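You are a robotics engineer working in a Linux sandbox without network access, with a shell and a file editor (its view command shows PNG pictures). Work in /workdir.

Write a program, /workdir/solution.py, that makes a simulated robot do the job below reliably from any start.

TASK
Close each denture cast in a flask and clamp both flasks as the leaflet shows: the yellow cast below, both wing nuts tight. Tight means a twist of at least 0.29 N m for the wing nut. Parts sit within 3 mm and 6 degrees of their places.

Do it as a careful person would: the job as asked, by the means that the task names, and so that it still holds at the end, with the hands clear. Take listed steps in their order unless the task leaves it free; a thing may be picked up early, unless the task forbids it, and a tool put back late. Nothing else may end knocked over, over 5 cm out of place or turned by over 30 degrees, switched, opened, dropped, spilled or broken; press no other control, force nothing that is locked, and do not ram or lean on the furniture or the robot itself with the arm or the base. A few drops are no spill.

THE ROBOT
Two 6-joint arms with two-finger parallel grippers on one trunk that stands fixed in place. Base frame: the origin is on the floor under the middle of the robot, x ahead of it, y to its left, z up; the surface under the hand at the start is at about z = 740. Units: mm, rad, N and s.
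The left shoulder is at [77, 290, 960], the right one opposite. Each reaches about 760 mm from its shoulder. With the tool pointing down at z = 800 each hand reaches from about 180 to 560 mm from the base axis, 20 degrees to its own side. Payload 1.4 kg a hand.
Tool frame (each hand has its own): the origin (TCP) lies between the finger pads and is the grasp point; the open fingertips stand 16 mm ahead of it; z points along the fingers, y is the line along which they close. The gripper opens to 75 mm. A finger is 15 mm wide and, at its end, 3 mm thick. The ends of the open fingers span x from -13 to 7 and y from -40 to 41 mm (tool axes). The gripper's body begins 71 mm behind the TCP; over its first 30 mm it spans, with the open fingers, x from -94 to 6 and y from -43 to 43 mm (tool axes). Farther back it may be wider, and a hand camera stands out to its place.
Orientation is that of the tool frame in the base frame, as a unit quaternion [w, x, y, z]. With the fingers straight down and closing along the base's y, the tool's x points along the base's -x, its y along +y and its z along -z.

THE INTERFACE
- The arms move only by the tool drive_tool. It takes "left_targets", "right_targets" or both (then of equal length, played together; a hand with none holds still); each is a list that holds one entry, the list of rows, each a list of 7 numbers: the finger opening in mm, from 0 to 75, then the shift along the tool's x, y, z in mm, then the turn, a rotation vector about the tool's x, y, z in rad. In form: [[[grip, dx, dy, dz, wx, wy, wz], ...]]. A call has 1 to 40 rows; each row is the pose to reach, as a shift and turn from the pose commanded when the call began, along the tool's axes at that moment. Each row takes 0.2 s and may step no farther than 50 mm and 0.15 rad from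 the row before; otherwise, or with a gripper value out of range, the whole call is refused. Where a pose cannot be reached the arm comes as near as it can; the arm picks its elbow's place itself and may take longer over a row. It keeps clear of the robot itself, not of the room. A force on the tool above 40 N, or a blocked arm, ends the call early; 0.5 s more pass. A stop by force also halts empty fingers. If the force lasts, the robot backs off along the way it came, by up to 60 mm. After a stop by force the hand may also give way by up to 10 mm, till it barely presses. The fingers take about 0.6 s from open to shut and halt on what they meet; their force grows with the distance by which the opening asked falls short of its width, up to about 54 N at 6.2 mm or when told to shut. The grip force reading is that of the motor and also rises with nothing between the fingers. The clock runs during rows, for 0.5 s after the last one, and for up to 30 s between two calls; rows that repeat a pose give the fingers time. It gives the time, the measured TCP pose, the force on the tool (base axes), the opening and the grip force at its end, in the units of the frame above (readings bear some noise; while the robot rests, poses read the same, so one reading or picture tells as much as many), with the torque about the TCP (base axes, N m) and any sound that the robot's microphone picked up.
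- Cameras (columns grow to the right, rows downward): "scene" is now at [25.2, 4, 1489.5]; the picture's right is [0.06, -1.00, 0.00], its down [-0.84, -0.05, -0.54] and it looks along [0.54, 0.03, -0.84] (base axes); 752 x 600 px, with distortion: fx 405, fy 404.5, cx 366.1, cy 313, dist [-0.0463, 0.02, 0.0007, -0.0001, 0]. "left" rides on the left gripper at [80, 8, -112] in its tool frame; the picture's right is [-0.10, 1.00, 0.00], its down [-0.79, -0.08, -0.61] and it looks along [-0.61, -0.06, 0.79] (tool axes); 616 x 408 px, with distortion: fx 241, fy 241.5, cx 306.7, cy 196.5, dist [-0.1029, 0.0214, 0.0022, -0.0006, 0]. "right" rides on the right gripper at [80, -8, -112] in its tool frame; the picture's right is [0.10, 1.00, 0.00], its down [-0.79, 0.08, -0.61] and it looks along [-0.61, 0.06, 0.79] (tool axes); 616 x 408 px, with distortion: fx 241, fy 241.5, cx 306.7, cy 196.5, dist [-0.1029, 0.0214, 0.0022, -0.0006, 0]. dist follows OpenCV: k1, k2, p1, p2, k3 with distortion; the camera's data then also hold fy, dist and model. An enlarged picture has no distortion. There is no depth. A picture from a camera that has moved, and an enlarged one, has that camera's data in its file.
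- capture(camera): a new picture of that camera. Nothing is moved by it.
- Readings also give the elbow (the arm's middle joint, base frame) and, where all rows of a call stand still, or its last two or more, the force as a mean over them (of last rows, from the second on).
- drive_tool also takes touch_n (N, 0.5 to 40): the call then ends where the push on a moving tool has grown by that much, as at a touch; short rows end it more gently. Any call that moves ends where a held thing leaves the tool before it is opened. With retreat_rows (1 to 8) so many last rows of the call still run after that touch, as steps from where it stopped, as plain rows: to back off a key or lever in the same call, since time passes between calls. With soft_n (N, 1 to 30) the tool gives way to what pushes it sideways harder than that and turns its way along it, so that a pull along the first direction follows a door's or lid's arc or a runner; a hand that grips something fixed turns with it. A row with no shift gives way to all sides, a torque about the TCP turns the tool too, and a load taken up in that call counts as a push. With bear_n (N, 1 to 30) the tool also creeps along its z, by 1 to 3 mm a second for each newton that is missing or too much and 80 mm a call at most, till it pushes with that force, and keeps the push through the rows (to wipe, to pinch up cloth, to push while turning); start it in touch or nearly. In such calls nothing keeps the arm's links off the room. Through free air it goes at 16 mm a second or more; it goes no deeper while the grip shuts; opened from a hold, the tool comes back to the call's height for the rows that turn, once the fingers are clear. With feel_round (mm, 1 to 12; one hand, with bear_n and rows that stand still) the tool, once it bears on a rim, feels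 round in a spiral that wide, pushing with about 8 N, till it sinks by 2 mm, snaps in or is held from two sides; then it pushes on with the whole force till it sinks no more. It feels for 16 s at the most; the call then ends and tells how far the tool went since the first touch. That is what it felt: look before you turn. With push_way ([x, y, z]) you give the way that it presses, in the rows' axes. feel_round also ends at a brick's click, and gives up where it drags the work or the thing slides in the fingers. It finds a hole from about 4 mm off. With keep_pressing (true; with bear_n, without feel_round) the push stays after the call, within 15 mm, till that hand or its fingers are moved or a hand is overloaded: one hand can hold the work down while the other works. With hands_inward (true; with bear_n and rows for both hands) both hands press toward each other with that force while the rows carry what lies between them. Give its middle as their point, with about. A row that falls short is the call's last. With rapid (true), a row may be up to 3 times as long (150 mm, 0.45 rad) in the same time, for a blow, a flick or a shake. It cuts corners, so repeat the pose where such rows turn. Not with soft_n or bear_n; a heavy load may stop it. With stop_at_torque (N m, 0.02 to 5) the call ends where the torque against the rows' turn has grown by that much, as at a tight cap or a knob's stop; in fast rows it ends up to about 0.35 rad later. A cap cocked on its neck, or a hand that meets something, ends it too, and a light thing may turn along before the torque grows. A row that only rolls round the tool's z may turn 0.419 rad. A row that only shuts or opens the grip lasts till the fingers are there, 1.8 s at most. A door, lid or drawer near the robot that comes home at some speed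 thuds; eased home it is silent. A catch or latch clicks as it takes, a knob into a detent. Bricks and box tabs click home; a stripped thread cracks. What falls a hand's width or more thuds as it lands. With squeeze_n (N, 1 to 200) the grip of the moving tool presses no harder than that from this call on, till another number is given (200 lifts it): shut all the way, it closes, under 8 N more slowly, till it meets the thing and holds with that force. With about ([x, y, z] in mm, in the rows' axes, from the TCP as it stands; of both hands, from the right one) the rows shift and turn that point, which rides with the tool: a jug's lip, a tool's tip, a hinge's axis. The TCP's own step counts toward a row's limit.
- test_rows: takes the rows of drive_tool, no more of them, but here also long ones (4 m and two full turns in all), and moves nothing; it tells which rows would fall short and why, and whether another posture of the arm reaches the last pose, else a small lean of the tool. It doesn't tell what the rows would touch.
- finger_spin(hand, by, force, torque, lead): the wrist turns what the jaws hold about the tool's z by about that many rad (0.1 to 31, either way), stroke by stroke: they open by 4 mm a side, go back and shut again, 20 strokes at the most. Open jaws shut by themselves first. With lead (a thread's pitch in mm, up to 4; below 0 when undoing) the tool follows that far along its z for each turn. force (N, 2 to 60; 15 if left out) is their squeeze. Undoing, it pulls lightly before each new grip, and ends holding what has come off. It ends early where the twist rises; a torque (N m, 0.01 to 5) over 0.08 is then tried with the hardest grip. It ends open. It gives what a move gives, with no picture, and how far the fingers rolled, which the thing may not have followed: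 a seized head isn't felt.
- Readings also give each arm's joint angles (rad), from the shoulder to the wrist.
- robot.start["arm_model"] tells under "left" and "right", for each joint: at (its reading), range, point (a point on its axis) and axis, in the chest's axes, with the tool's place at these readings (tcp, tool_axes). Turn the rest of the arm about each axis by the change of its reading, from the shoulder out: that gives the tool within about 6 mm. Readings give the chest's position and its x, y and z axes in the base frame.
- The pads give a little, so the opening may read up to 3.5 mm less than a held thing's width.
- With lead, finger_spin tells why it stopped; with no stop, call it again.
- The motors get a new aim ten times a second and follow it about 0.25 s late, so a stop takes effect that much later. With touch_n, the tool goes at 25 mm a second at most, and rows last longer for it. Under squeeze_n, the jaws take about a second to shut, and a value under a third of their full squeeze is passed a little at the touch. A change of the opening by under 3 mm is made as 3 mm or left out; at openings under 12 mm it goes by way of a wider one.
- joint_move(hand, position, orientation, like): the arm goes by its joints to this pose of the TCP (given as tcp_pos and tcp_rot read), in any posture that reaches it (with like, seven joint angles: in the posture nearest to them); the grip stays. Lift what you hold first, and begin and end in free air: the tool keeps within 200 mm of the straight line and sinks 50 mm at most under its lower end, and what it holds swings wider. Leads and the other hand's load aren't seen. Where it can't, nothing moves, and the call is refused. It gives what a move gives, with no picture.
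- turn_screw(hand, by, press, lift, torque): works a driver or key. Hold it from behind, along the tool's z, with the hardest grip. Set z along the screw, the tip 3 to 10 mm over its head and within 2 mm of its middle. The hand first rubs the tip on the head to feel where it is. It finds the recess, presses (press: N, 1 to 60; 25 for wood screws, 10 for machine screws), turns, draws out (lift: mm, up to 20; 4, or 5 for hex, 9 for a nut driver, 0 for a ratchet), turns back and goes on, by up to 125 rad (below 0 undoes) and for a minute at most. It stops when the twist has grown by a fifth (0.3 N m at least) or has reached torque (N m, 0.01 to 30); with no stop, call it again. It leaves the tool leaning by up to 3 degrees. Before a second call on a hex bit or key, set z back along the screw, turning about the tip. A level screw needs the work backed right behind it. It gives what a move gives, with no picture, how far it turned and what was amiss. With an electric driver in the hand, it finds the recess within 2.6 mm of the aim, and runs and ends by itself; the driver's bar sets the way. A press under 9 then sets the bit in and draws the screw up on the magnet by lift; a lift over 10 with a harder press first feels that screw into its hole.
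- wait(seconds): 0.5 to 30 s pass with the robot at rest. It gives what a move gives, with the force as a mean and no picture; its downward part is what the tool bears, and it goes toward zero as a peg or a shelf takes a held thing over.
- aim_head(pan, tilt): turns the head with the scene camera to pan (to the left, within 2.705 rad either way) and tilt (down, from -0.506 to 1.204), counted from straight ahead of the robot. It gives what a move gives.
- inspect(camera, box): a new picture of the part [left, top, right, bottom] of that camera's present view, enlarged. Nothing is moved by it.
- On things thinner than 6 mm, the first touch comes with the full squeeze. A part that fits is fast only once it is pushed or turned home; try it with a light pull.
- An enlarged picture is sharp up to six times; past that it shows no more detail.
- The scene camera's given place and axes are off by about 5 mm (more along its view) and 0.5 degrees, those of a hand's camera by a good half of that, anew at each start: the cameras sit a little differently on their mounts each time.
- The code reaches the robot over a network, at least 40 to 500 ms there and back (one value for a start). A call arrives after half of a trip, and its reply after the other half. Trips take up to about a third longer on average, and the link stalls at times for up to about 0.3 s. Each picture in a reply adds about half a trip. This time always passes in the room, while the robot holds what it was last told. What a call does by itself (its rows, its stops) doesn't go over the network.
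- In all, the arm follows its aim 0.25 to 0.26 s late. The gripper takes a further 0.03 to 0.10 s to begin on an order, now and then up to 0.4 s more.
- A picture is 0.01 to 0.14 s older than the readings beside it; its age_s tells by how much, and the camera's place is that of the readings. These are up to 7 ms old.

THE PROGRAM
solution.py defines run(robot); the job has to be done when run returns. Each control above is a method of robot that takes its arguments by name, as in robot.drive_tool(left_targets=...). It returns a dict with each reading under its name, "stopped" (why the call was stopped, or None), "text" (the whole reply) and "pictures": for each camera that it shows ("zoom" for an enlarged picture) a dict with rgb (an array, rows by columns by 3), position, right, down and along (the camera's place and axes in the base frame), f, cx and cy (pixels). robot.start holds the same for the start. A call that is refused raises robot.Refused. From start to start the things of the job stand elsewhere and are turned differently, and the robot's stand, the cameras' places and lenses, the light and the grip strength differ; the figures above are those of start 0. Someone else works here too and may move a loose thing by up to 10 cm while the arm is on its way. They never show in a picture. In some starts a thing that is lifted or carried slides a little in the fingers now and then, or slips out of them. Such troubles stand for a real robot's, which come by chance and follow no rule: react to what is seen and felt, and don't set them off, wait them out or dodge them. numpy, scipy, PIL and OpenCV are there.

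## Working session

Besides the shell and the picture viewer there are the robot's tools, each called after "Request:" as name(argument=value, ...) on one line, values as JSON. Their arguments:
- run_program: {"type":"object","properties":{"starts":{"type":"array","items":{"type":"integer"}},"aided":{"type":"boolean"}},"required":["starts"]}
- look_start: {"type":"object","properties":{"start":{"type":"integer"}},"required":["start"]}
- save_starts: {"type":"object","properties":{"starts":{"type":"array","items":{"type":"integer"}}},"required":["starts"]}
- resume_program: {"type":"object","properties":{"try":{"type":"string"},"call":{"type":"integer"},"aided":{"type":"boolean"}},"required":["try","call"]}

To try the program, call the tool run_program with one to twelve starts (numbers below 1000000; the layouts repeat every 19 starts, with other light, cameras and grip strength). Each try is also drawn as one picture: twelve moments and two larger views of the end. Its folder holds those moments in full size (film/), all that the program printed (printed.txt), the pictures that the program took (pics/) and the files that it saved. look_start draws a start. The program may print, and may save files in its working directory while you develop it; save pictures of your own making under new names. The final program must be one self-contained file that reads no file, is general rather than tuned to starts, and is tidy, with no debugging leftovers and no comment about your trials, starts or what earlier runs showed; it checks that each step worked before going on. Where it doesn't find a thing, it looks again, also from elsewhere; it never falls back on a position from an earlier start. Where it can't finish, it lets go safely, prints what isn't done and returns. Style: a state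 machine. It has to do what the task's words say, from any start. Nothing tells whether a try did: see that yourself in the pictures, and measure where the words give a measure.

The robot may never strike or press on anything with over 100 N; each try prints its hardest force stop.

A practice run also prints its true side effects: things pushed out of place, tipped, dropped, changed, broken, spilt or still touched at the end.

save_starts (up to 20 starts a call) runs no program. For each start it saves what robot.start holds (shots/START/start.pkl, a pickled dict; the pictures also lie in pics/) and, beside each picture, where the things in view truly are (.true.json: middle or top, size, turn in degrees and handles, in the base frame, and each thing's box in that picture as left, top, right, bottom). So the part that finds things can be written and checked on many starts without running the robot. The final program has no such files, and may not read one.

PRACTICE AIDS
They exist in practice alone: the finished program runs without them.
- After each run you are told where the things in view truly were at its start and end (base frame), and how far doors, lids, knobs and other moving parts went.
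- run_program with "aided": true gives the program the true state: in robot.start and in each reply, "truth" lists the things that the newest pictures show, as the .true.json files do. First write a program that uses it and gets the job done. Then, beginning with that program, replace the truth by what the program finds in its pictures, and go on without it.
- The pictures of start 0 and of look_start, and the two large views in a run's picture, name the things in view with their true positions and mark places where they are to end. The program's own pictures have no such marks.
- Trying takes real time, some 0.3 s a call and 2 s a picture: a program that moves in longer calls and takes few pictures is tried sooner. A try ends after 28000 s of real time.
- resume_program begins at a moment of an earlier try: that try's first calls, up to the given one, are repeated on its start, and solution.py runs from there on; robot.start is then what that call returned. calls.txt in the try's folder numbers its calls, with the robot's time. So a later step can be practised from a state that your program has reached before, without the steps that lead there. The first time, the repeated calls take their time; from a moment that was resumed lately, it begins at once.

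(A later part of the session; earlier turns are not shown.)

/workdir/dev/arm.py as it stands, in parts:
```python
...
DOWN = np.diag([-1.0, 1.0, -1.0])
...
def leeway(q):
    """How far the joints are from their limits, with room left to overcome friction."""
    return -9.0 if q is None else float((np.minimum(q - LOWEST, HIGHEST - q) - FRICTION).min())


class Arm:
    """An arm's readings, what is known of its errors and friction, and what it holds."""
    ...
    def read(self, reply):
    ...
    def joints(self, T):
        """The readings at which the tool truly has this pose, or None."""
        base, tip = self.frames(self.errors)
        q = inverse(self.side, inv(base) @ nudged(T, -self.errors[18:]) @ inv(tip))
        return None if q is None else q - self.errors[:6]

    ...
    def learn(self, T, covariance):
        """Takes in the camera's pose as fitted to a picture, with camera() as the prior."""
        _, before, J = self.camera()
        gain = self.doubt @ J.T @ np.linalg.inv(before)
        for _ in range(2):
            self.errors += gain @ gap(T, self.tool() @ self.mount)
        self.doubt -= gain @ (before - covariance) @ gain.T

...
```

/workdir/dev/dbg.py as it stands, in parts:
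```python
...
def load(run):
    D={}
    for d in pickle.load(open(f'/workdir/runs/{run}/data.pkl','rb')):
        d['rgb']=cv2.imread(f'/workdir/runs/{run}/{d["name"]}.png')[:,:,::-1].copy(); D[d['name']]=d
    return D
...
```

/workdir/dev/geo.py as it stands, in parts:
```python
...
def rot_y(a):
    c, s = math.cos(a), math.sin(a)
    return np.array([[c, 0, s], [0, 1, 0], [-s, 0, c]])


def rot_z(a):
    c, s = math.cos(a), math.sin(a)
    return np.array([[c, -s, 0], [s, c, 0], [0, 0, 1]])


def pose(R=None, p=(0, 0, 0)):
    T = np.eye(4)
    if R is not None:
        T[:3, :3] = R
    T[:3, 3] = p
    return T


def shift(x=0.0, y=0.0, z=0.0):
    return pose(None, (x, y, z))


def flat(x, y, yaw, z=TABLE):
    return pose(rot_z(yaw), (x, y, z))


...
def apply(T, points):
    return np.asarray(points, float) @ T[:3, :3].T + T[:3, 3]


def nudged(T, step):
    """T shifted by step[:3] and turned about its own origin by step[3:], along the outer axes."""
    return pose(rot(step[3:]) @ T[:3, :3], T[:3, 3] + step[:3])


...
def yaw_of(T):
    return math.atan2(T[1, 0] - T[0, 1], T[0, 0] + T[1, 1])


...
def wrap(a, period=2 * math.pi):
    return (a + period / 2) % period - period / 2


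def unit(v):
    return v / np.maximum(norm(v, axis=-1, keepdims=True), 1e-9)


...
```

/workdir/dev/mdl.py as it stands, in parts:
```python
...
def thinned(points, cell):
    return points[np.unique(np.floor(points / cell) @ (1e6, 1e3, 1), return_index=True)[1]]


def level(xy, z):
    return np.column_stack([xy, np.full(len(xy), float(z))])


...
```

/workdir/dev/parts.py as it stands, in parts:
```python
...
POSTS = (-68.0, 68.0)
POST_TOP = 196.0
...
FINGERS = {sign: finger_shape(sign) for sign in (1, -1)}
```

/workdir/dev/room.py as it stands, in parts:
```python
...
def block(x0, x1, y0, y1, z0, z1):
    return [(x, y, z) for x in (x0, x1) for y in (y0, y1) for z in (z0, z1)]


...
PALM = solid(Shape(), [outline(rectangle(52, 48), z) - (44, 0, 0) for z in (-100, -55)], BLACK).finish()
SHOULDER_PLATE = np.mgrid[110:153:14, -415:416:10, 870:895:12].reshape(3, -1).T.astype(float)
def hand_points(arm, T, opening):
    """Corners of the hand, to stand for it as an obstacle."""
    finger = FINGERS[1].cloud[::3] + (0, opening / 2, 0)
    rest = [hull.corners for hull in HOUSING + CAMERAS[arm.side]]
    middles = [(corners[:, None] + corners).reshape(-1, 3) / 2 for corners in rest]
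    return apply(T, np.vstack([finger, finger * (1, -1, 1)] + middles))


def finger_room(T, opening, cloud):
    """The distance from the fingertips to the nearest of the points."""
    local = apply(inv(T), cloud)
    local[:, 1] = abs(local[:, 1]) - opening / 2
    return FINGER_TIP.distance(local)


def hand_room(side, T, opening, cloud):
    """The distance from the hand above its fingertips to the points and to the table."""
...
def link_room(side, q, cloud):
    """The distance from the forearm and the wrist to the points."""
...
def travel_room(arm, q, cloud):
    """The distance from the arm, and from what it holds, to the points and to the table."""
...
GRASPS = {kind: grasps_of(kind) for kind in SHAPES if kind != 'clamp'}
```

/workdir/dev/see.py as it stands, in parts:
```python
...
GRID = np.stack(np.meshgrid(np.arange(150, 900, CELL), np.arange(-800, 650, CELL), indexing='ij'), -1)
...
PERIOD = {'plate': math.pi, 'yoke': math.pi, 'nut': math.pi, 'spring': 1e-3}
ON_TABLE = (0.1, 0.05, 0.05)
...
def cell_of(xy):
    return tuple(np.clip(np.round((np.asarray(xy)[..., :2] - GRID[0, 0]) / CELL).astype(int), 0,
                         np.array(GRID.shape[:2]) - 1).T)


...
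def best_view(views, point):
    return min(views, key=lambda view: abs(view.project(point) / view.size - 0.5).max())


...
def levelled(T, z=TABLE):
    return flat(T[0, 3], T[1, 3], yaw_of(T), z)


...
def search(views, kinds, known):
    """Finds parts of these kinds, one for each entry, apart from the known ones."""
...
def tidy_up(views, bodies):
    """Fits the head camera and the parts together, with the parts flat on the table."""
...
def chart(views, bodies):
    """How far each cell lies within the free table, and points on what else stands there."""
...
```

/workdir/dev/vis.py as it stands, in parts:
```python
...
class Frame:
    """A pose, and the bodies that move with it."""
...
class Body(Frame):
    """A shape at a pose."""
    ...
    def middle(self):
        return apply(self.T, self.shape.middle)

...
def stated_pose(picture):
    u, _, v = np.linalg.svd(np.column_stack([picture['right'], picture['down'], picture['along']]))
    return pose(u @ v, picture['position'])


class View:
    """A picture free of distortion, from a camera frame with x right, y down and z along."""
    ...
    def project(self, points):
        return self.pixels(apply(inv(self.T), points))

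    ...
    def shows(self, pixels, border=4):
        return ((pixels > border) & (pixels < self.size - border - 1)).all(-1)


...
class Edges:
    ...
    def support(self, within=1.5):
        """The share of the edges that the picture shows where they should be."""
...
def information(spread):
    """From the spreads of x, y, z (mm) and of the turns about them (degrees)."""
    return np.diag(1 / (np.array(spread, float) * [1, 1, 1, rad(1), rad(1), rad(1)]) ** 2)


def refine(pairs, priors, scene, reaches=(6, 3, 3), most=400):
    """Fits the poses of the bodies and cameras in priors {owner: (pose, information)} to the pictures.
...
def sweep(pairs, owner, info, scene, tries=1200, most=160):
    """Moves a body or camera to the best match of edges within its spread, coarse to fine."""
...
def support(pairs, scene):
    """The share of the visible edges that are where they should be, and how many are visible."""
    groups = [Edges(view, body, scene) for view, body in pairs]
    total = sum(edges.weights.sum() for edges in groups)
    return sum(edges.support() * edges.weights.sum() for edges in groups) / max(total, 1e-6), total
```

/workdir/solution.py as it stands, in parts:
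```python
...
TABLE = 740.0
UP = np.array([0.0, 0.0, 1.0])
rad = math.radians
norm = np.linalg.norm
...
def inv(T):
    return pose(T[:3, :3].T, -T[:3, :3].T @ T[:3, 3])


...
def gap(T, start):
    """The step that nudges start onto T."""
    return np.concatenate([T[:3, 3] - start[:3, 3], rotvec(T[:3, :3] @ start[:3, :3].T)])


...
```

```bash
cd /workdir/dev; cat > eyes.py <<'E'
from see import *
# ---------------------------------------------------------------- what is known, and how it is kept true

# The leaflet's steps: the part, the height of its seat, and how far above that its guide begins.
STEPS = [('bottom', 13.6, 4), ('yellow cast', 19.6, 7), ('ring', 35.6, 5), ('lid', 62.6, 5),
         ('bottom', 73.4, 0), ('blue cast', 79.4, 7), ('ring', 95.4, 5), ('lid', 122.4, 5),
         ('plate', 133.4, 62.4), ('spring', 143.4, 52.4), ('spring', 143.4, 52.4), ('yoke', 173.4, 22.4),
         ('nut', 195.8, 0), ('nut', 195.8, 0)]


class Bench:
    """The table: the clamp with what rides on it, the loose parts, and the room between them."""

    def __init__(self):
        self.clamp, self.loose = None, []
        self.free, self.tall = None, np.empty((0, 3))

    @property
    def stack(self):
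        return [self.clamp, *self.clamp.riders] if self.clamp else []

    @property
    def bodies(self):
        return self.stack + self.loose

    def cloud(self, *without):
        return np.vstack([SHOULDER_PLATE, self.tall] + [body.cloud for body in self.bodies if body not in without])

    def missing(self):
        kinds = ['clamp'] + [kind for kind, _, _ in STEPS]
        for body in self.bodies:
            kinds.remove(body.kind)
        return kinds

    def add(self, bodies):
        for body in bodies:
            if body.kind == 'clamp':
                self.clamp = body
            else:
                self.loose.append(body)


def track(view, body, scene, spread):
    """Follows a body that may have shifted on the table; false if the view shows that it is gone."""
    pairs, before = [(view, one) for one in [body, *body.riders]], body.T
    if support(pairs, scene)[1] < 10:
        return True
    info = information((spread, spread, *ON_TABLE, spread))
    sweep(pairs, body, info, scene, int(150 * spread))
    refine(pairs, {body: (body.T, information((spread, spread, 2, 0.1, 0.1, spread)))}, scene, (3, 2))
    share, _ = support(pairs, scene)
    body.move(levelled(body.T) if share > 0.45 else before)
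    return share > 0.45


class Eyes:
    """Takes pictures, and corrects the bench and the arms by them."""

    def __init__(self, robot, bench):
        self.robot, self.bench = robot, bench
        self.lenses = dict(robot.start['pictures'])
        self.head, self.head_error = robot.start['head pan, tilt'], np.eye(4)

    def whole(self, name, camera):
        return View(self.robot.capture(camera=name)['pictures'][name], camera)

    def enlarged(self, name, camera, points, margin=10):
        lens = self.lenses[name]
        local, size = apply(inv(camera.T), points), np.array(lens['rgb'].shape[1::-1])
        xy = np.clip(local[:, :2] / np.maximum(local[:, 2:], 10), -1.3, 1.3)
        square = (xy ** 2).sum(1, keepdims=True)
        k1, k2 = (0, 0) if lens.get('dist') is None else lens['dist'][:2]
        pixels = (lens['cx'], lens['cy']) + lens['f'] * xy * (1 + k1 * square + k2 * square ** 2)
        low = np.clip(pixels.min(0) - margin, 0, size - 70)
        high = np.clip(pixels.max(0) + margin, low + 70, size)
        box = [int(edge) for edge in (*low, *high)]
        return View(self.robot.inspect(camera=name, box=box)['pictures']['zoom'], camera)

    def survey(self, turn=0.0):
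        """Goes over the table with the head's camera; the arms must be out of its way."""
        bench, stated = self.bench, stated_pose(self.lenses['scene'])
        if turn:
            self.robot.aim_head(pan=self.head[0] + turn, tilt=self.head[1])
            stated = stated_pose(self.robot.capture(camera='scene')['pictures']['scene'])
        camera = Frame(stated @ self.head_error)
        views = [self.enlarged('scene', camera, block(260, 800, y - 260, y + 260, TABLE, TABLE)) for y in (-500, -90, 320)]
        if turn:
            self.robot.aim_head(pan=self.head[0], tilt=self.head[1])
        if bench.clamp:
            view = best_view(views, bench.clamp.middle)
            if not any(track(view, bench.clamp, bench.bodies, spread) for spread in (5, 15, 40)) and not bench.clamp.riders:
                bench.clamp = None
        bench.loose = [part for part in bench.loose if track(best_view(views, part.middle), part, bench.bodies, 5)]
        bench.add(search(views, bench.missing(), bench.bodies))
        if bench.free is None and bench.bodies:
            tidy_up(views, bench.bodies)
            self.head_error = inv(stated) @ camera.T
            bench.free, bench.tall = chart(views, bench.bodies)
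        for view in views: shot('survey', view, bench.bodies)  #DBG
        log('survey missing', bench.missing())  #DBG

    def hand(self, arm):
        """The hand's camera where the readings put it, with the hand's bodies as its riders."""
        tool = arm.tool()
        riders = [Body('finger', tool @ shift(y=sign * arm.opening / 2), FINGERS[sign]) for sign in FINGERS]
        riders.append(Body('palm', tool, PALM))
        if arm.held:
            arm.held.move(tool @ arm.hold)
            riders.append(arm.held)
        return Frame(tool @ arm.mount, riders)

    def calibrate(self, arm):
        """Finds how the camera sits on its hand, from the open fingers."""
        camera = self.hand(arm)
        fingers, camera.riders = camera.riders[:2], []
        view = self.enlarged(arm.name, camera, apply(arm.tool(), block(-8, 8, -45, 45, -25, 22)), 12)
        pairs, info = [(view, finger) for finger in fingers], information((1.7, 1.7, 1.7, 0.2, 0.2, 0.2))
        priors = {camera: (camera.T, info)}
        sweep(pairs, camera, info, fingers)
        refine(pairs, priors, fingers, (6, 4, 3))
        log('calibrate', deg(gap(inv(arm.tool()) @ camera.T, arm.mount)), support(pairs, fingers)); shot('fingers', view, fingers)  #DBG
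        if support(pairs, fingers)[0] > 0.4:
            arm.mount = inv(arm.tool()) @ camera.T

    def locate(self, arm, view, bodies, loose=()):
        """Fits a hand's camera to the bodies; those in loose may have shifted a little."""
        camera, (T, covariance, _) = view.camera, arm.camera()
        scene, pairs = self.bench.bodies + camera.riders, [(view, body) for body in bodies]
        for widening in (1, 3, 9):
            camera.move(T)
            info = np.linalg.inv(covariance + widening * np.linalg.inv(information((1.5, 1.5, 1, 0.3, 0.3, 0.3))))
            sweep(pairs, camera, info, scene, 1200, 240)
            copies = {body: body.T for body in loose}
            priors = {camera: (T, np.linalg.inv(widening * covariance))}
            priors.update({body: (body.T, information((1.5, 1.5, *ON_TABLE, 1.5))) for body in loose})
            H = refine(pairs, priors, scene, (4, 3, 2), 300)
            share, seen = support(pairs, scene)
            log(f'  locate {arm.name[0]} w{widening} f{view.f:.0f} share {share:.2f} seen {seen:.0f}', deg(gap(camera.T, T)))  #DBG
            if share > 0.45 and seen > 12:
                arm.learn(camera.T, np.linalg.inv(H)[:6, :6] / widening)
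                return True
            for body, before in copies.items():
                body.move(before)
        camera.move(T)
        return False

    def look_around(self, arm, part=None):
        """Takes a hand's bearings from all it sees, and follows a part that is not where it was."""
        bench, view = self.bench, self.whole(arm.name, self.hand(arm))
        near = [body for body in bench.bodies
                if norm(body.middle - view.T[:3, 3]) < 420 and view.shows(view.project(body.cloud[::20])).any()]
        found = self.locate(arm, view, near, [body for body in near if body in bench.loose])
        if part and not track(view, part, bench.bodies + view.camera.riders, 4):
            bench.loose.remove(part)
            bench.add(search([view], [part.kind], bench.bodies + view.camera.riders))
            found = False
        shot('around', view, bench.bodies + view.camera.riders)  #DBG
        return found

    def look_at(self, arm, bodies, points):
        """Takes a hand's bearings from these bodies in a close view of the points."""
        view = self.enlarged(arm.name, self.hand(arm), points)
        found = self.locate(arm, view, bodies)
        shot('at', view, self.bench.bodies + view.camera.riders)  #DBG
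        return view if found else None

    def feel_out(self, arm, view):
        """Fits the held part in its hand; false if the view does not show it there."""
        part, tool = arm.held, view.T @ inv(arm.mount)
        scene, pairs = self.bench.bodies + view.camera.riders, [(view, arm.held)]
        lever = np.cross(np.eye(3), tool[:3, 3] - part.T[:3, 3]).T
        at_tool = np.kron(np.eye(2), tool[:3, :3].T) @ np.block([[np.eye(3), lever], [np.zeros((3, 3)), np.eye(3)]])
        for spread in (1, 2.5, 5):
            part.move(tool @ arm.hold)
            info = at_tool.T @ information(spread * np.array((1.5, 0.7, 1.5, 1.2, 2, 1.2))) @ at_tool
            sweep(pairs, part, info, scene)
            refine(pairs, {part: (tool @ arm.hold, info)}, scene, (4, 3, 2))
            share, seen = support(pairs, scene)
            log(f'  held s{spread} share {share:.2f} seen {seen:.0f}', deg(gap(inv(tool) @ part.T, arm.hold)))  #DBG
            if share > 0.5:
                arm.hold = inv(tool) @ part.T
                shot('held', view, scene)  #DBG
                return True
        shot('unheld', view, scene)  #DBG
        return False


def shot(name, view, bodies):  #DBG
    import pickle  #DBG
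    DBG['n'] += 1  #DBG
    log(f'  shot {DBG["n"]} {name}')  #DBG
    pickle.dump((cv2.imencode('.jpg', view.rgb.astype(np.uint8), [1, 95])[1], view.f, view.centre, view.T, [(b.kind, b.T, b.shape is FINGERS[1] or (b.kind == 'finger' and b.shape.middle[1] > 0)) for b in bodies], DBG.get('truth')), open(f's{DBG["n"]:03d}.pkl', 'wb'))  #DBG
E
cat > plan.py <<'E'
from eyes import *
# ---------------------------------------------------------------- planning

PARKED = {side: np.array([1.15 * side, -0.1, 1.75, 1.2, 0.0, 0.0]) for side in (1, -1)}
RELEASE = 9.0
STROKE = math.pi


class Trouble(Exception):
    """A step did not work out."""


def outward(arm, point):
    return unit((point - np.array([60, 300 * arm.side, 0])) * (1, 1, 0))


def stepping_stones(arm, q):
    """Postures above and behind a posture."""
    T = arm.tool(q)
    out = outward(arm, T[:3, 3])
    for (back, up), way in itertools.product(((0, 35), (0, 80), (60, 25), (120, 25), (90, 90), (0, 150), (60, 220)),
                                             (out, np.array([1.0, 0, 0]))):
        tipped = (nudged(T, np.r_[up * UP - back * way, pitch * np.cross(out, UP)]) for pitch in (0, 0.2, 0.45, 0.8))
        stone = next((stone for stone in map(arm.joints, tipped) if leeway(stone) > 0.02), None)
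        if stone is not None and (back or way is out):
            yield stone


def way_to(arm, goal, cloud, margin=18.0):
    """Postures to go through to a goal, clear of the cloud; what is carried stays low."""
    chance = np.random.default_rng(0)
    between = arm.q + chance.uniform(0, 1, (80, 1)) * (goal - arm.q)
    between += chance.normal((0, -0.25, 0, 0.2, 0, 0), (0.25, 0.25, 0.3, 0.25, 0.1, 0.4), (80, 6))
    nodes = np.array([arm.q, goal, *stepping_stones(arm, arm.q), *stepping_stones(arm, goal),
                      *[q for q in between if leeway(q) > 0.02]])
    ends = [(q, travel_room(arm, q, cloud)) for q in nodes[:2]]

    def clear(q):
        return travel_room(arm, q, cloud) > min(margin, *[room + 70 * norm(q - end) - 2 for end, room in ends])

    nodes = nodes[[k < 2 or clear(q) for k, q in enumerate(nodes)]]
    places = np.array([arm.tool(q)[:3, 3] for q in nodes])
    lengths = norm(places[:, None] - places, axis=2) + 120 * norm(nodes[:, None] - nodes, axis=2)
    heights = np.maximum(places[:, 2] - TABLE, 0) / 200 * bool(arm.held)
    costs, checked = 150 + lengths * (1 + heights + heights[:, None]), set()
    for _ in range(400):
        route, before = [1], dijkstra(costs, indices=0, return_predecessors=True)[1]
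        if before[1] < 0:
            break
        while route[0]:
            route.insert(0, before[route[0]])
        for a, b in zip(route, route[1:]):
            samples = chance.permutation(np.linspace(nodes[a], nodes[b], 3 + int(lengths[a, b] / 14))[1:-1])
            if (a, b) not in checked and not all(map(clear, samples)):
                costs[a, b] = costs[b, a] = np.inf
                break
            checked.add((a, b))
        else:
            return nodes[route[1:]]
    raise Trouble('no clear way for the arm')


def awkwardness(arm, T, opening, cloud, rise=45.0, turn=0.0):
    """How badly a tool pose suits an arm that comes from above and may turn there; infinite if not at all."""
    poses = [T, shift(z=rise) @ T] + [nudged(T, np.r_[0, 0, 0, -turn * UP * share]) for share in (1, 0.66, 0.33) if turn]
    postures = []
    for T in poses:
        postures.append(arm.joints(T))
        if leeway(postures[-1]) < 0.02:
            return np.inf
    if abs(np.diff([postures[0][5]] + [q[5] for q in postures[:1:-1]])).max(initial=0) > 2:
        return np.inf
    near, room = cloud[abs(cloud - T[:3, 3]).max(1) < 330], 99.0
    for T, q in zip(poses, postures):
        room = min(room, finger_room(T, opening, near) + 5, hand_room(arm.side, T, opening, near), link_room(arm.side, q, near))
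        if room < 6:
            return np.inf
    roll, lean = abs(postures[0][5]) * (not turn), abs(postures[0][4])
    return 0.15 * roll + 0.5 * lean + max(16 - room, 0) / 5 + 8 * max(0.12 - min(map(leeway, postures)), 0)


class Move:
    """A part, the arm and grasp to take it with, and where it goes: to its seat, or elsewhere on the table."""

    def __init__(self, cost, part, arm, grasp, goal=None, to_seat=False):
        self.cost, self.part, self.arm, self.grasp, self.goal, self.to_seat = cost, part, arm, grasp, goal, to_seat


def by_cost(moves):
    return sorted((move for move in moves if move.cost < np.inf), key=lambda move: move.cost)


def pickups(arms, part, cloud):
    return by_cost(Move(grasp.cost + awkwardness(arm, part.T @ grasp.T, grasp.opening, cloud), part, arm, grasp)
                   for arm in arms for grasp in GRASPS[part.kind])


def seats(bench):
    """The poses at which the next part may go on."""
    placed = bench.clamp.riders
    kind, height, _ = STEPS[len(placed)]
    if kind in ('spring', 'nut'):
        posts = [bench.clamp.T @ shift(x, 0, height) for x in POSTS]
        return [post @ pose(rot_z(yaw)) for post in posts for yaw in np.arange(0, 2 * math.pi, rad(15 if kind == 'nut' else 45))
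                if not any(other.kind == kind and norm(other.T[:2, 3] - post[:2, 3]) < 30 for other in placed)]
    below = bench.clamp if kind in ('bottom', 'plate', 'yoke') else [part for part in placed if part.kind != kind
                                                                     and not part.kind.endswith('cast')][-1]
    return [levelled(below.T, TABLE + height) @ pose(rot_z(yaw)) for yaw in np.arange(0, 6, PERIOD.get(kind, 7))]


def seating(bench, move, cloud):
    """The move carried on to the best of the seats."""
    kind, _, entry = STEPS[len(bench.clamp.riders)]
    arm, grasp = move.arm, move.grasp
    opening, turn = (60.0, STROKE) if kind == 'nut' else (grasp.width + RELEASE, 0.0)
    costs = [(awkwardness(arm, goal @ grasp.T, opening, cloud, entry + 15, turn), goal) for goal in seats(bench)]
    cost, goal = min(costs, key=lambda item: item[0])
    return Move(move.cost + 1.5 * cost, move.part, arm, grasp, goal, True)


def resting_places(bench, part, cloud, keep_clear, liking):
    """Free poses on the table, in the order of their spots' liking."""
    shape = part.shape
    spots = GRID[::12, ::12][bench.free[::12, ::12] > 35]
    taken = cKDTree(np.vstack([cloud[cloud[:, 2] < TABLE + 100], keep_clear])[:, :2])
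    spots = spots[taken.query(spots)[0] > shape.high[1] + 22]
    rim = thinned(shape.cloud * (1, 1, 0), 8)
    for spot in spots[np.argsort(liking(spots))][:90]:
        poses = [flat(*spot, yaw_of(part.T) + turn) for turn in np.arange(0, 2 * math.pi, rad(30))]
        yield [T for T in poses if taken.query(apply(T, rim)[:, :2])[0].min() > 22
               and bench.free[cell_of(apply(T, rim))].min() > 12]


def relay(bench, part, starts, ends, cloud, keep_clear):
    """A move to a place on the table from which one of the ends, if any are given, can take the part on."""
    def liking(spots):
        handy = np.min([abs(norm(spots - (60, 300 * move.arm.side), axis=1) - 380) for move in ends or starts], 0)
        return norm(spots - part.T[:2, 3], axis=1) + 3 * np.maximum(handy - 60, 0)

    def cost_at(T, moves):
        reached = (move for move in moves if leeway(move.arm.joints(T @ move.grasp.T)) > 0.05)
        return next(((move.cost + cost, move) for move in itertools.islice(reached, 5)
                     for cost in [awkwardness(move.arm, T @ move.grasp.T, move.grasp.opening, cloud)] if cost < 2),
                    (np.inf, None))

    found = []
    for rank, poses in enumerate(resting_places(bench, part, cloud, keep_clear, liking)):
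        for T in poses:
            onward = cost_at(T, ends)[0] if ends else 0
            cost, start = cost_at(T, starts) if onward < np.inf else (np.inf, None)
            if start:
                found.append(Move(2 + cost + onward + 0.03 * rank, part, start.arm, start.grasp, T))
        if len(found) > 12:
            break
    return by_cost(found)[:1]


def around(body, margin):
    """Points that keep other parts at a distance from a body."""
    a = np.linspace(0, 2 * math.pi, 8, endpoint=False)
    return thinned((thinned(body.cloud * (1, 1, 0), 12)[:, None] + margin * level(np.c_[np.cos(a), np.sin(a)], 0)).reshape(-1, 3), 8)


def next_move(bench, arms):
    """The best way to bring the leaflet's next part to its seat, or nearer to it."""
    kind = STEPS[len(bench.clamp.riders)][0]
    parts = [part for part in bench.loose if part.kind == kind]
    starts = {part: pickups(arms, part, bench.cloud(part)) for part in parts}
    direct = []
    for part in parts:
        cloud = bench.cloud(part)
        for start in [start for start in starts[part] if start.grasp.fit_to_place][:40]:
            if start.cost < min([move.cost for move in direct], default=np.inf):
                direct.append(seating(bench, start, cloud))
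    direct = by_cost(direct)[:1]
    if direct and direct[0].cost < 3.5:
        return direct[0]
    cloud, keep_clear = bench.cloud(*parts), around(bench.clamp, 45)
    grasps = [grasp for grasp in GRASPS[kind] if grasp.fit_to_place][:4 if kind == 'spring' else 80]
    ends = by_cost(seating(bench, Move(grasp.cost, None, arm, grasp), cloud) for arm in arms for grasp in grasps)
    ends = [end for end in ends if end.cost < ends[0].cost + 1.5]
    for onward in (ends, []):
        moves = by_cost(direct + [move for part in parts if starts[part]
                                  for move in relay(bench, part, starts[part], onward, bench.cloud(part), keep_clear)])
        if moves:
            return moves[0]
    return None


# ---------------------------------------------------------------- bringing the clamp within reach

POST_GRIP_HEIGHT, POST_GRIP_PITCH = 100.0, rad(68)


def nut_leeway(arm, post):
    """The most leeway that an arm can have through a stroke at a wing nut on a post's top."""
    out = outward(arm, post)
    hub = shift(*post) @ pose(rot_z(math.atan2(out[1], out[0])))
    return max(min(leeway(arm.joints(hub @ pose(rot_z(first - turn) @ DOWN, (0, 0, z))))
                   for turn, z in ((0, 35), (0, 0), (STROKE / 2, 20), (STROKE, 20), (STROKE, 0)))
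               for first in np.radians([75, 90, 105]))


def clamp_leeway(arms, T):
    posts = sorted(apply(T, [(x, 0, POST_TOP) for x in POSTS]), key=lambda post: -post[1])
    return min(nut_leeway(arm, post) for arm, post in zip(arms, posts))


def post_grip(arm, post):
    out = outward(arm, post)
    return pose(rot_z(math.atan2(out[1], out[0])) @ rot_y(-POST_GRIP_PITCH) @ DOWN, post)


class Drag:
    """Both hands pull the clamp by its posts to a goal."""

    def __init__(self, bench, arms, goal):
        self.arms, self.goal, start = arms, goal, bench.clamp.T
        self.posts = dict(zip(arms, sorted(POSTS, key=lambda x: -apply(goal, (x, 0, 0))[1])))
        step = gap(goal, start)
        self.poses = [nudged(start, share * step) for share in np.linspace(0, 1, 3 + int(norm(step[:3]) / 25 + 4 * abs(step[5])))]
        self.lane = np.vstack([around(Body('clamp', T), 6) for T in self.poses])
        lane = cKDTree(self.lane[:, :2])
        self.blockers = [part for part in bench.loose
                         if lane.query(part.cloud[:, :2])[0].min() < 14 or self.room(part.cloud) < 10]
        self.cost = (len(self.blockers) + abs(step[5]) + norm(step[:3]) / 200
                     + 30 * max(0.1 - clamp_leeway(arms, goal), 0))

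    def grips(self, T):
        return {arm: post_grip(arm, apply(T, (x, 0, POST_GRIP_HEIGHT))) for arm, x in self.posts.items()}

    def room(self, cloud):
        return min(hand_room(arm.side, grip @ shift(z=-back), 50, cloud) for T in self.poses[::2] + self.poses[-1:]
                   for arm, grip in self.grips(T).items() for back in (0, 30))

    def possible(self):
        """Whether the arms reach all the way, clear of each other and of the other's post."""
        for T in self.poses:
            grips = self.grips(T)
            for arm, other in (self.arms, self.arms[::-1]):
                post = apply(T, [(self.posts[other], 0, z) for z in range(0, 200, 5)])
                cloud = np.vstack([post, hand_points(other, grips[other], 50), SHOULDER_PLATE])
                if leeway(arm.joints(grips[arm])) < 0.02 or hand_room(arm.side, grips[arm], 50, cloud) < 12:
                    return False
        return True


def plan_drag(bench, arms):
    drags = []
    for yaw, y in itertools.product((-math.pi / 2, math.pi / 2), (0, -20, 20)):
        goals = [flat(x, y, yaw) for x in range(345, 420, 10) if bench.free[cell_of((x, y))] > 55]
        if goals and abs(wrap(yaw - yaw_of(bench.clamp.T))) < rad(130):
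            drags.append(Drag(bench, arms, goals[0]))
    return next((drag for drag in by_cost(drags) if drag.possible()), None)


def clearing_move(bench, arms, drag):
    """The best move that takes a part out of the clamp's lane."""
    keep_clear = np.vstack([drag.lane, around(Body('clamp', drag.goal), 45)]
                           + [hand_points(arm, grip, 50) for T in drag.poses for arm, grip in drag.grips(T).items()])
    keep_clear = keep_clear[keep_clear[:, 2] < TABLE + 55]
    for part in sorted(drag.blockers, key=lambda part: part.T[0, 3]):
        cloud = bench.cloud(part)
        starts = pickups(arms, part, cloud)
        for move in relay(bench, part, starts, [], cloud, keep_clear) if starts else []:
            return move
    return None
E
cat > cache.py <<'E'
from eyes import *
import glob,pickle
C={}
for r in sorted(glob.glob('/workdir/runs/01[34]_start*')):
    out,truth,qs,st=pickle.load(open(r+'/log.pkl','rb'));b=Bench()
    c=Frame(stated_pose(out[0]));V=[View(p,c) for p in out[1:4]]
    F=search(V,b.missing(),[]);tidy_up(V,F);fr,ob=chart(V,F)
    for p in st['pictures'].values(): p['rgb']=p['rgb'][:1,:1]
    C[int(r[-2:])%19]=([(f.kind,f.T) for f in F],fr.astype(np.float32),ob,st)
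pickle.dump(C,open('cache.pkl','wb'))
E
OMP_NUM_THREADS=1 python3 cache.py
cat > t17.py <<'E'
from plan import *
import pickle,time,sys
C=pickle.load(open('cache.pkl','rb'))
def trav(arm,T,b,*wo):
    q=T if T.shape==(6,) else arm.joints(T)
    try: w=way_to(arm,q,b.cloud(*wo));n=len(w)
    except Trouble: n='X'
    arm.q=q;return str(n)
def do(m,b,arms):
    a=m.arm;s=''
    for o in arms:
        if o is not a and norm(o.q-PARKED[o.side])>.1: s+='p'+trav(o,PARKED[o.side],b)
    a.grip=a.opening=m.grasp.opening
    s+=trav(a,shift(z=45)@m.part.T@m.grasp.T,b)
    b.loose.remove(m.part);a.held=m.part;a.hold=inv(m.grasp.T);a.grip=0;a.opening=m.grasp.width
    up=STEPS[len(b.clamp.riders)][2]+15 if m.to_seat else 45
    s+=trav(a,shift(z=up)@m.goal@m.grasp.T,b)
    m.part.move(m.goal);(b.clamp.riders if m.to_seat else b.loose).append(m.part);a.held=None;a.grip=a.opening=m.grasp.width+9
    return f"{m.part.kind[:3]}{'' if m.to_seat else '~'}{a.name[0].upper()}{m.cost:.1f}p{math.degrees(m.grasp.pitch):.0f}"+('['+s+']' if 'X' in s else '')
for s in map(int,sys.argv[1:]):
    t=time.time();F,fr,ob,st=C[s];b=Bench();b.add([Body(k,T) for k,T in F]);b.free,b.tall=fr,ob
    arms=[Arm(n,st) for n in('left','right')]
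    for a in arms: a.q=PARKED[a.side]
    out=[]
    for it in range(9):
        d=plan_drag(b,arms)
        if not d: out.append('NODRAG');break
        if not d.blockers: break
        m=clearing_move(b,arms,d)
        if not m: out.append('NOCLEAR '+str([p.kind for p in d.blockers]));break
        out.append(do(m,b,arms))
    if d:
        b.clamp.move(d.goal);out.append(f'| {d.goal[0,3]:.0f},{d.goal[1,3]:.0f},{math.degrees(yaw_of(d.goal)):.0f} lw{clamp_leeway(arms,d.goal):.2f} |')
        for it in range(30):
            if len(b.clamp.riders)==14: break
            m=next_move(b,arms)
            if not m:
                k=STEPS[len(b.clamp.riders)][0];out.append('NONE:'+k);p=[p for p in b.loose if p.kind==k][0];b.loose.remove(p);p.move(seats(b)[0]);b.clamp.riders.append(p);continue
            out.append(do(m,b,arms))
    print(s,f'{time.time()-t:.0f}s',' '.join(out),flush=True)
E
export OMP_NUM_THREADS=1; timeout 300 python3 t17.py 0 4
```

```text
0 28s pla~L2.3p0 | 345,-20,-90 lw0.11 | botR1.7p-10[p12X] yel~R2.1p0 yel~R2.1p0 yel~R2.1p0 yel~R2.1p0 yel~R2.1p0 yel~R2.1p0 yel~R2.1p0 yel~R2.1p0 yel~R2.1p0 yel~R2.1p0 yel~R2.1p0 yel~R2.1p0 yel~R2.1p0 yel~R2.1p0 yel~R2.1p0 yel~R2.1p0 yel~R2.1p0 yel~R2.1p0 yel~R2.1p0 yel~R2.1p0 yel~R2.1p0 yel~R2.1p0 yel~R2.1p0 yel~R2.1p0 yel~R2.1p0 yel~R2.1p0 yel~R2.1p0 yel~R2.1p0 yel~R2.1p0
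4 79s pla~R2.5p0 bot~L2.1p0 spr~L2.3p0 | 345,-20,90 lw0.11 | bot~L3.4p0 botL1.1p0[1X] yelR3.5p0 rinL1.3p0[pX1X] lidR0.4p0[p11X] botL0.9p0[p21X] bluR3.7p0 rinL0.9p0[pX13] lid~R2.6p0 lidR0.4p0[1X] plaR3.7p10 sprL1.3p0 sprL1.9p20 yok~R4.1p-10 yokR0.7p10 nut~L3.6p30 nutL0.0p0 nut~R4.4p44 nutR0.0p0
```

```bash
cd /workdir/dev; sed -i 's/^RELEASE = 9.0/RELEASE = 6.0/' plan.py; cat > t18.py <<'E'
from plan import *
import pickle,time,sys
C=pickle.load(open('cache.pkl','rb'))
F,fr,ob,st=C[0];arms=[Arm(n,st) for n in('left','right')]
for yaw in(-90,90):
  b=Bench();b.add([Body('clamp',flat(355,-10,rad(yaw)))]);b.free=fr
  for i,(k,h,e) in enumerate(STEPS):
    cl=b.cloud();ends=by_cost(seating(b,Move(g.cost,None,a,g),cl) for a in arms for g in [g for g in GRASPS[k] if g.fit_to_place][:4 if k=='spring' else 200])
    o=[]
    for a in arms:
        E=[m for m in ends if m.arm is a];o.append(f'{a.name[0]}{len(E)}')
        for m in E[:2]:
            T=m.goal@m.grasp.T;a.held=Body(k,m.goal);a.hold=inv(m.grasp.T);a.grip=0;a.opening=m.grasp.width;q=a.joints(shift(z=e+15)@T)
            o.append(f'({m.cost:.1f} {m.grasp.T[:2,3].round()} p{math.degrees(m.grasp.pitch):.0f} r{math.degrees(q[5]):.0f} tr{travel_room(a,q,cl):.0f})')
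    print(yaw,k,*o)
    b.clamp.riders.append(Body(k,seats(b)[0]))
E
python3 t18.py
```

```text
-90 bottom l5 (1.4 [-38.0 -16.0] p-10 r-105 tr15) (1.7 [-38.0 -14.0] p0 r-109 tr12) r6 (1.4 [ 38.0 -16.0] p-10 r106 tr15) (1.7 [ 38.0 -14.0] p0 r111 tr12)
-90 yellow cast l3 (3.5 [ 0.0 16.0] p0 r41 tr4) (3.9 [-0.0 14.0] p10 r43 tr4) r3 (3.4 [ 0.0 16.0] p0 r-39 tr4) (3.9 [-0.0 14.0] p10 r-41 tr4)
-90 ring l3 (1.4 [-40.0 -15.0] p0 r-109 tr10) (1.4 [-39.0 -16.0] p-10 r-105 tr10) r3 (1.5 [ 39.0 -16.0] p-10 r107 tr10) (1.6 [ 40.0 -15.0] p0 r111 tr10)
-90 lid l4 (0.2 [0.0 0.0] p0 r42 tr15) (0.7 [0.0 2.0] p-10 r40 tr15) r4 (0.2 [0.0 0.0] p0 r-41 tr15) (0.7 [0.0 2.0] p-10 r-38 tr15)
-90 bottom l10 (0.7 [-24.0 -34.0] p0 r-69 tr15) (1.0 [-38.0 -16.0] p-10 r-105 tr15) r10 (0.7 [ 24.0 -34.0] p0 r71 tr15) (1.0 [ 38.0 -16.0] p-10 r106 tr15)
-90 blue cast l4 (3.5 [ 0.0 16.0] p0 r41 tr4) (3.9 [-0.0 14.0] p10 r43 tr4) r4 (3.4 [ 0.0 16.0] p0 r-39 tr4) (3.9 [-0.0 14.0] p10 r-41 tr4)
-90 ring l20 (0.7 [-25.0 -36.0] p0 r-69 tr10) (1.0 [-39.0 -16.0] p-10 r-105 tr10) r19 (0.7 [ 25.0 -36.0] p0 r71 tr10) (1.0 [ 39.0 -16.0] p-10 r107 tr10)
-90 lid l3 (0.2 [0.0 0.0] p0 r42 tr15) (0.7 [-0.0 -2.0] p10 r45 tr15) r3 (0.2 [0.0 0.0] p0 r-41 tr15) (0.7 [-0.0 -2.0] p10 r-43 tr15)
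-90 plate l12 (3.4 [-2.0  0.0] p10 r-42 tr18) (3.4 [ 2.0 -0.0] p10 r-42 tr18) r12 (3.4 [-2.0  0.0] p10 r44 tr18) (3.4 [ 2.0 -0.0] p10 r44 tr18)
-90 spring l4 (1.7 [0.0 0.0] p0 r93 tr18) (1.7 [0.0 0.0] p0 r93 tr18) r4 (1.7 [0.0 0.0] p0 r-75 tr18) (1.7 [0.0 0.0] p0 r-75 tr18)
-90 spring l0 r4 (1.7 [0.0 0.0] p0 r-75 tr18) (1.7 [0.0 0.0] p0 r-75 tr18)
-90 yoke l12 (0.7 [-2.0  0.0] p10 r-42 tr18) (0.7 [ 2.0 -0.0] p10 r-42 tr18) r12 (0.7 [-2.0  0.0] p10 r44 tr18) (0.7 [ 2.0 -0.0] p10 r44 tr18)
-90 nut l2 (0.0 [0.0 0.0] p0 r78 tr18) (0.0 [0.0 0.0] p0 r78 tr18) r2 (0.0 [0.0 0.0] p0 r62 tr18) (0.0 [0.0 0.0] p0 r62 tr18)
-90 nut l0 r2 (0.0 [0.0 0.0] p0 r62 tr18) (0.0 [0.0 0.0] p0 r62 tr18)
90 bottom l5 (1.1 [-38.0 -14.0] p0 r65 tr12) (1.2 [-38.0 -16.0] p-10 r61 tr15) r5 (1.2 [ 38.0 -14.0] p0 r-63 tr12) (1.2 [ 38.0 -16.0] p-10 r-59 tr15)
90 yellow cast l3 (3.0 [ 0.0 16.0] p0 r44 tr4) (3.6 [ 0.0 14.0] p-10 r41 tr4) r3 (3.0 [ 0.0 16.0] p0 r-42 tr4) (3.6 [ 0.0 14.0] p-10 r-39 tr4)
90 ring l4 (1.2 [-40.0 -15.0] p0 r65 tr10) (1.2 [-39.0 -16.0] p-10 r61 tr10) r4 (1.2 [ 40.0 -15.0] p0 r-63 tr10) (1.3 [ 39.0 -16.0] p-10 r-59 tr10)
90 lid l3 (0.2 [0.0 0.0] p0 r42 tr15) (0.7 [-0.0  2.0] p10 r45 tr15) r3 (0.2 [0.0 0.0] p0 r-41 tr15) (0.7 [-0.0  2.0] p10 r-43 tr15)
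90 bottom l13 (0.5 [ 24.0 -34.0] p0 r-15 tr15) (0.8 [-24.0 -34.0] p0 r97 tr15) r13 (0.5 [-24.0 -34.0] p0 r16 tr15) (0.5 [-38.0 -16.0] p-10 r-15 tr15)
90 blue cast l5 (3.0 [ 0.0 16.0] p0 r44 tr4) (3.5 [-0.0 18.0] p10 r46 tr4) r5 (3.0 [ 0.0 16.0] p0 r-42 tr4) (3.5 [-0.0 18.0] p10 r-44 tr4)
90 ring l22 (0.5 [ 25.0 -36.0] p0 r-15 tr10) (0.8 [-25.0 -36.0] p0 r97 tr10) r23 (0.5 [-25.0 -36.0] p0 r17 tr10) (0.8 [ 25.0 -36.0] p0 r-95 tr10)
90 lid l3 (0.2 [0.0 0.0] p0 r42 tr15) (0.7 [-0.0  2.0] p10 r45 tr15) r3 (0.2 [0.0 0.0] p0 r-41 tr15) (0.7 [-0.0  2.0] p10 r-43 tr15)
90 plate l12 (3.4 [-2.0  0.0] p10 r-42 tr18) (3.4 [ 2.0 -0.0] p10 r-42 tr18) r12 (3.4 [-2.0  0.0] p10 r44 tr18) (3.4 [ 2.0 -0.0] p10 r44 tr18)
90 spring l4 (1.7 [0.0 0.0] p0 r93 tr18) (1.7 [0.0 0.0] p0 r93 tr18) r4 (1.7 [0.0 0.0] p0 r-75 tr18) (1.7 [0.0 0.0] p0 r-75 tr18)
90 spring l4 (1.7 [0.0 0.0] p0 r93 tr18) (1.7 [0.0 0.0] p0 r93 tr18) r0
90 yoke l12 (0.7 [-2.0  0.0] p10 r-42 tr18) (0.7 [ 2.0 -0.0] p10 r-42 tr18) r12 (0.7 [-2.0  0.0] p10 r44 tr18) (0.7 [ 2.0 -0.0] p10 r44 tr18)
90 nut l2 (0.0 [0.0 0.0] p0 r78 tr18) (0.0 [0.0 0.0] p0 r78 tr18) r2 (0.0 [0.0 0.0] p0 r62 tr18) (0.0 [0.0 0.0] p0 r62 tr18)
90 nut l2 (0.0 [0.0 0.0] p0 r78 tr18) (0.0 [0.0 0.0] p0 r78 tr18) r0
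```

```bash
cd /workdir/dev; python3 - <<'E'
s=open('plan.py').read()
s=s.replace('''    ends = [(q, travel_room(arm, q, cloud)) for q in nodes[:2]]

    def clear(q):
        return travel_room(arm, q, cloud) > min(margin, *[room + 70 * norm(q - end) - 2 for end, room in ends])
''','''    ends = [(arm.tool(q)[:3, 3], travel_room(arm, q, cloud)) for q in nodes[:2]]

    def clear(q):
        place = arm.tool(q)[:3, 3]
        needs = [min(room - 2.5 + 0.12 * norm(place - end), max(room - 3, 9) + 0.2 * max(norm(place - end) - 80, 0))
                 for end, room in ends]
        return travel_room(arm, q, cloud) > min(margin, *needs)
''')
s=s.replace('''    raise Trouble('no clear way for the arm')''','''    if margin > 5:
        return way_to(arm, goal, cloud, margin / 2)
    raise Trouble('no clear way for the arm')''')
open('plan.py','w').write(s)
s=open('t17.py').read()
s=s.replace("def trav(","import plan\nW=plan.way_to;M=[18]\ndef w2(a,g,c,m=18.):\n    M[0]=m;return W(a,g,c,m)\nplan.way_to=way_to=w2\ndef trav(").replace("n=len(w)","n=len(w) if M[0]>17 else f'X{M[0]:.0f}'").replace("range(30)","range(22)")
open('t17.py','w').write(s)
E
export OMP_NUM_THREADS=1; (python3 t17.py 0 1 2 3 4 5 6 7 8 9 > o1.txt & python3 t17.py 10 11 12 13 14 15 16 17 18 > o2.txt; wait); cat o1.txt o2.txt
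```

```text
Still running in the background as job /tmp/bash_jobs.1000/2b61f2e54b86 (pid 3217).
```

```bash
cd /workdir/dev; cat /tmp/bash_jobs.1000/2b61f2e54b86/rc 2>/dev/null; pgrep -af t17; cat o1.txt o2.txt
```

```text
0
0 64s pla~L2.3p0 | 345,-20,-90 lw0.11 | botR1.7p-10 yelR3.6p0 rinL1.5p0 lidR0.2p0 botL1.7p-10 bluR3.7p0 rinL1.9p10 lid~R3.2p10 lidR0.4p0 plaL3.4p10 spr~L5.2p30 sprL1.8p0 spr~L5.6p38 sprR1.6p0 yokR1.3p10 nutL0.2p0 nut~L5.8p50 nutR0.0p0
1 53s pla~R2.2p0 | 345,20,-90 lw0.11 | botL1.8p0 yel~R5.8p0 yelR3.6p0 rinL1.6p-10 lidR0.2p0 bot~L4.2p30 botL0.8p0 bluR4.4p20 rinL0.8p0 lid~R2.7p0 lidR0.4p0 plaR3.4p10 sprL2.3p20 sprL3.3p-20 NONE:yoke nutL0.1p0 nut~L4.2p-20 nutR0.0p0
2 63s pla~R2.5p0 bot~L2.1p0 bot~L2.3p0 | 345,-20,-90 lw0.11 | botL1.7p-10 yelR3.6p0 rinL1.4p0 lidR0.4p0 botL0.7p0 bluR4.6p20 rinL1.3p0 lid~R2.7p0 lidR0.4p0 plaR3.5p10 sprL1.7p0 sprR1.8p0 yok~R5.4p-30 yokR0.9p10 nutL0.1p0 nut~R4.1p44 nutR0.0p0
3 69s pla~L2.4p0 bot~L2.1p0 | 345,-20,-90 lw0.11 | botR2.0p0 yel~R5.9p0 yelR3.6p0 rin~L3.9p0 rinL1.6p0 lidR0.3p0 botL2.4p-10 bluR3.6p0 rinL1.6p20 lidR2.2p20 plaL3.6p10 sprL1.8p0 spr~L4.0p0 sprR1.6p0 yokR1.4p20 nutL0.2p0 nut~L4.5p30 nutR0.2p0
4 84s pla~R2.5p0 bot~L2.1p0 spr~L2.3p0 | 345,-20,90 lw0.11 | bot~L3.4p0 botL1.1p0 yelR3.1p0 rinL1.3p0[pX41X9] lidR0.4p0 botL0.9p0 bluR3.3p0 rinL0.9p0 lid~R2.6p0 lidR0.4p0 plaR3.7p10 sprL1.7p0 sprL2.3p20 yok~R4.1p-10 yokR0.7p10 nut~L3.6p30 nutL0.0p0 nut~R4.4p44 nutR0.0p0
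5 75s pla~R2.2p0 spr~L2.2p0 nut~L4.6p30 | 345,-20,90 lw0.11 | botL1.4p0 yelR3.2p0 rinL1.2p0[pX412] lidR0.4p0 bot~L2.7p0 botL0.5p0 blu~R5.3p0 bluR3.1p0 rin~L4.7p38 rinL0.9p0 lid~R2.7p0 lidR0.4p0 plaR3.5p10 sprL1.7p0 spr~L8.6p55 sprR1.6p0 NONE:yoke nutL0.1p0 nut~R3.7p30 nutR0.0p0
6 62s pla~R2.3p0 | 345,0,-90 lw0.14 | botL1.6p-10 yel~R5.8p0 yelR3.6p0 rinL1.5p0 lidR0.3p0 botL0.9p0 bluR3.7p0 rinL1.6p20 lidR0.4p0 plaR3.5p10 sprL2.3p20 spr~L5.9p38 sprR1.7p0 yok~R3.7p-10 yokR0.8p10 nut~L2.6p10 nutL0.0p0 nut~L5.0p44 nutR0.2p0
7 53s pla~R2.4p0 | 365,0,-90 lw0.10 | botL1.6p-10 yelR3.7p0 rinL1.7p-10 lidR0.2p0 botL1.8p-10 bluR3.6p0 rinL1.5p10 lidR0.2p0 plaR3.5p10 sprL1.8p0 sprL2.4p20 NONE:yoke nut~L5.8p50 nutL0.3p0 nut~L8.9p55 nutR0.3p0
8 63s spr~L2.0p0 pla~R2.2p0 bot~L2.2p0 | 365,0,-90 lw0.10 | bot~L3.9p0 botL1.5p-10 yelR3.7p0 rinL1.4p-10 lidR0.4p0 bot~L3.1p0 botL0.9p0 blu~R6.6p20 bluR3.6p0 rinL1.5p10 lid~R2.6p0 lidR0.4p0 plaR3.5p10 sprL1.8p0 spr~R5.7p38 sprR1.8p0 yok~R7.4p50 yokR0.7p10 nutL0.1p0 nut~L5.2p38 nutR0.1p0
9 66s pla~R2.3p0 | 345,-20,90 lw0.11 | botL1.2p0 yelR3.7p0 rinL1.7p-10[pX412] lidR0.2p0 botR0.9p-10 bluR3.2p0 rinL0.9p0 lidR1.0p10 plaR3.5p10 sprL1.8p0 spr~L5.4p-20 sprR1.6p0 yokR1.4p10 nutL0.1p0 nut~L2.4p0 nutR0.0p0
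10 59s pla~L2.7p0 | 365,0,-90 lw0.10 | botL3.2p-20 yel~R5.9p0 yelR3.6p0 rin~L3.7p0 rinL1.5p-10 lidR0.2p0 botL0.7p0 blu~R6.7p20 bluR3.7p0 rin~L3.1p0 rinL0.7p0 lid~R2.6p0 lidR0.4p0 plaL3.7p10 sprL1.8p0 sprR1.9p10 NONE:yoke nut~L3.6p30 nutL0.1p0 nut~L5.0p38 nutR0.2p0
11 50s pla~L2.4p0 | 345,0,-90 lw0.14 | bot~L3.8p0 botL1.5p-10 yelR3.5p0 rinL1.5p0 lidR0.2p0 bot~L3.2p0 botL0.7p0 bluR3.5p0 rinL0.9p0 lidR0.4p0 plaL3.6p10 sprR3.3p-20 spr~L5.6p38 sprL1.7p0 NONE:yoke nut~L3.9p-20 nutL0.1p0 nut~R5.1p38 nutR0.2p0
12 64s pla~L2.3p0 | 345,20,-90 lw0.11 | botL3.7p-10 yel~R5.8p0 yelR3.6p0 rinL1.7p-10 lidR0.2p0 botL2.2p-10 bluR4.4p20 rin~L5.1p44 rinL0.9p0 lid~R4.2p38 lidR0.2p0 plaL3.6p10 sprL1.6p0 sprL2.5p-10 yok~R9.5p50 yokR0.7p10 nutL0.2p0 nut~L4.1p30 nutR0.1p0
13 67s pla~R2.5p0 bot~L2.2p0 nut~L2.6p10 | 365,0,-90 lw0.10 | botL3.5p-10 yel~R5.8p0 yelR3.6p0 rinL1.6p0 lidR0.2p0 botL3.0p-20 bluR3.7p0 rinL1.0p0 lid~R4.5p30 lidR0.4p0 plaR3.6p10 sprL1.8p0 spr~L5.8p38 sprR1.8p0 yok~R4.5p38 yokR0.7p10 nutL0.1p0 nut~L5.7p50 nutR0.2p0
14 62s bot~L2.0p0 pla~R2.3p0 bot~L2.4p0 | 345,-20,-90 lw0.11 | botL3.6p-10 yel~R5.8p0 yelR3.5p0 rinR2.7p0 lidR0.4p0 bot~L3.1p0 botL0.8p0 blu~R6.3p0 bluR3.7p0 rinL1.5p10 lidR0.4p0 plaR3.5p10 sprR2.3p20 spr~R5.7p38 sprL1.7p0 NONE:yoke nut~R4.0p38 nutR0.0p0 nut~L5.6p50 nutL0.2p0
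15 58s rin~L2.0p0 pla~R2.2p0 bot~L2.2p0 | 345,-20,-90 lw0.11 | botL1.6p-10 yelR3.6p0 rinR1.8p-10 lidR0.2p0 botL1.3p0 bluR4.4p0 rin~L4.7p38 rinL1.0p0 lidR0.2p0 plaR3.5p10 sprL1.9p10 spr~R5.6p38 sprR1.6p0 NONE:yoke nutL0.8p0 nut~L5.1p38 nutR0.0p0
16 84s bot~L2.1p0 spr~R2.3p0 bot~L2.1p0 nut~L3.0p0 | 345,0,90 lw0.14 | botL1.2p0 yel~R5.4p0 yelR3.0p0 rin~L3.6p0[pX411] rinL1.3p0 lidR0.4p0 botL0.5p0 bluR3.1p0 rin~L4.1p30 rinL0.7p0 lidR0.4p0 plaR3.7p10 sprR1.7p0 sprL1.8p0 yokR1.9p10 nutL0.0p0 nut~L4.6p30 nutR0.0p0
17 77s pla~R2.2p0 bot~L2.1p0 lid~R2.4p0 nut~L3.2p0 | 345,-20,90 lw0.11 | botL1.2p0 yelR3.1p0 rin~L3.5p0[pX411] rinL1.2p0 lid~R2.6p0 lidR0.4p0 botL0.7p0 blu~R5.3p0 bluR3.0p0 rin~L4.6p38 rinL0.7p0 lid~R2.7p0 lidR0.4p0 plaR3.4p10 sprL1.7p0 spr~R5.7p38 sprR1.6p0 yok~R4.8p38 yokR0.7p10 nutL0.1p0 nut~R4.4p44 nutR0.0p0
18 68s bot~L2.1p0 pla~R2.4p0 bot~L2.3p0 | 345,-20,90 lw0.11 | botL1.2p0 yelR3.1p0 rin~L3.5p0[pX411] rinL1.3p0 lidR0.3p0 botL0.7p0 bluR3.1p0 rinL1.2p0 lidR0.4p0 plaR3.5p10 sprR1.6p0 sprR2.5p-10 yok~R6.1p-10 yokR0.7p10 nutL0.2p0 nut~R4.3p44 nutR0.0p0
```

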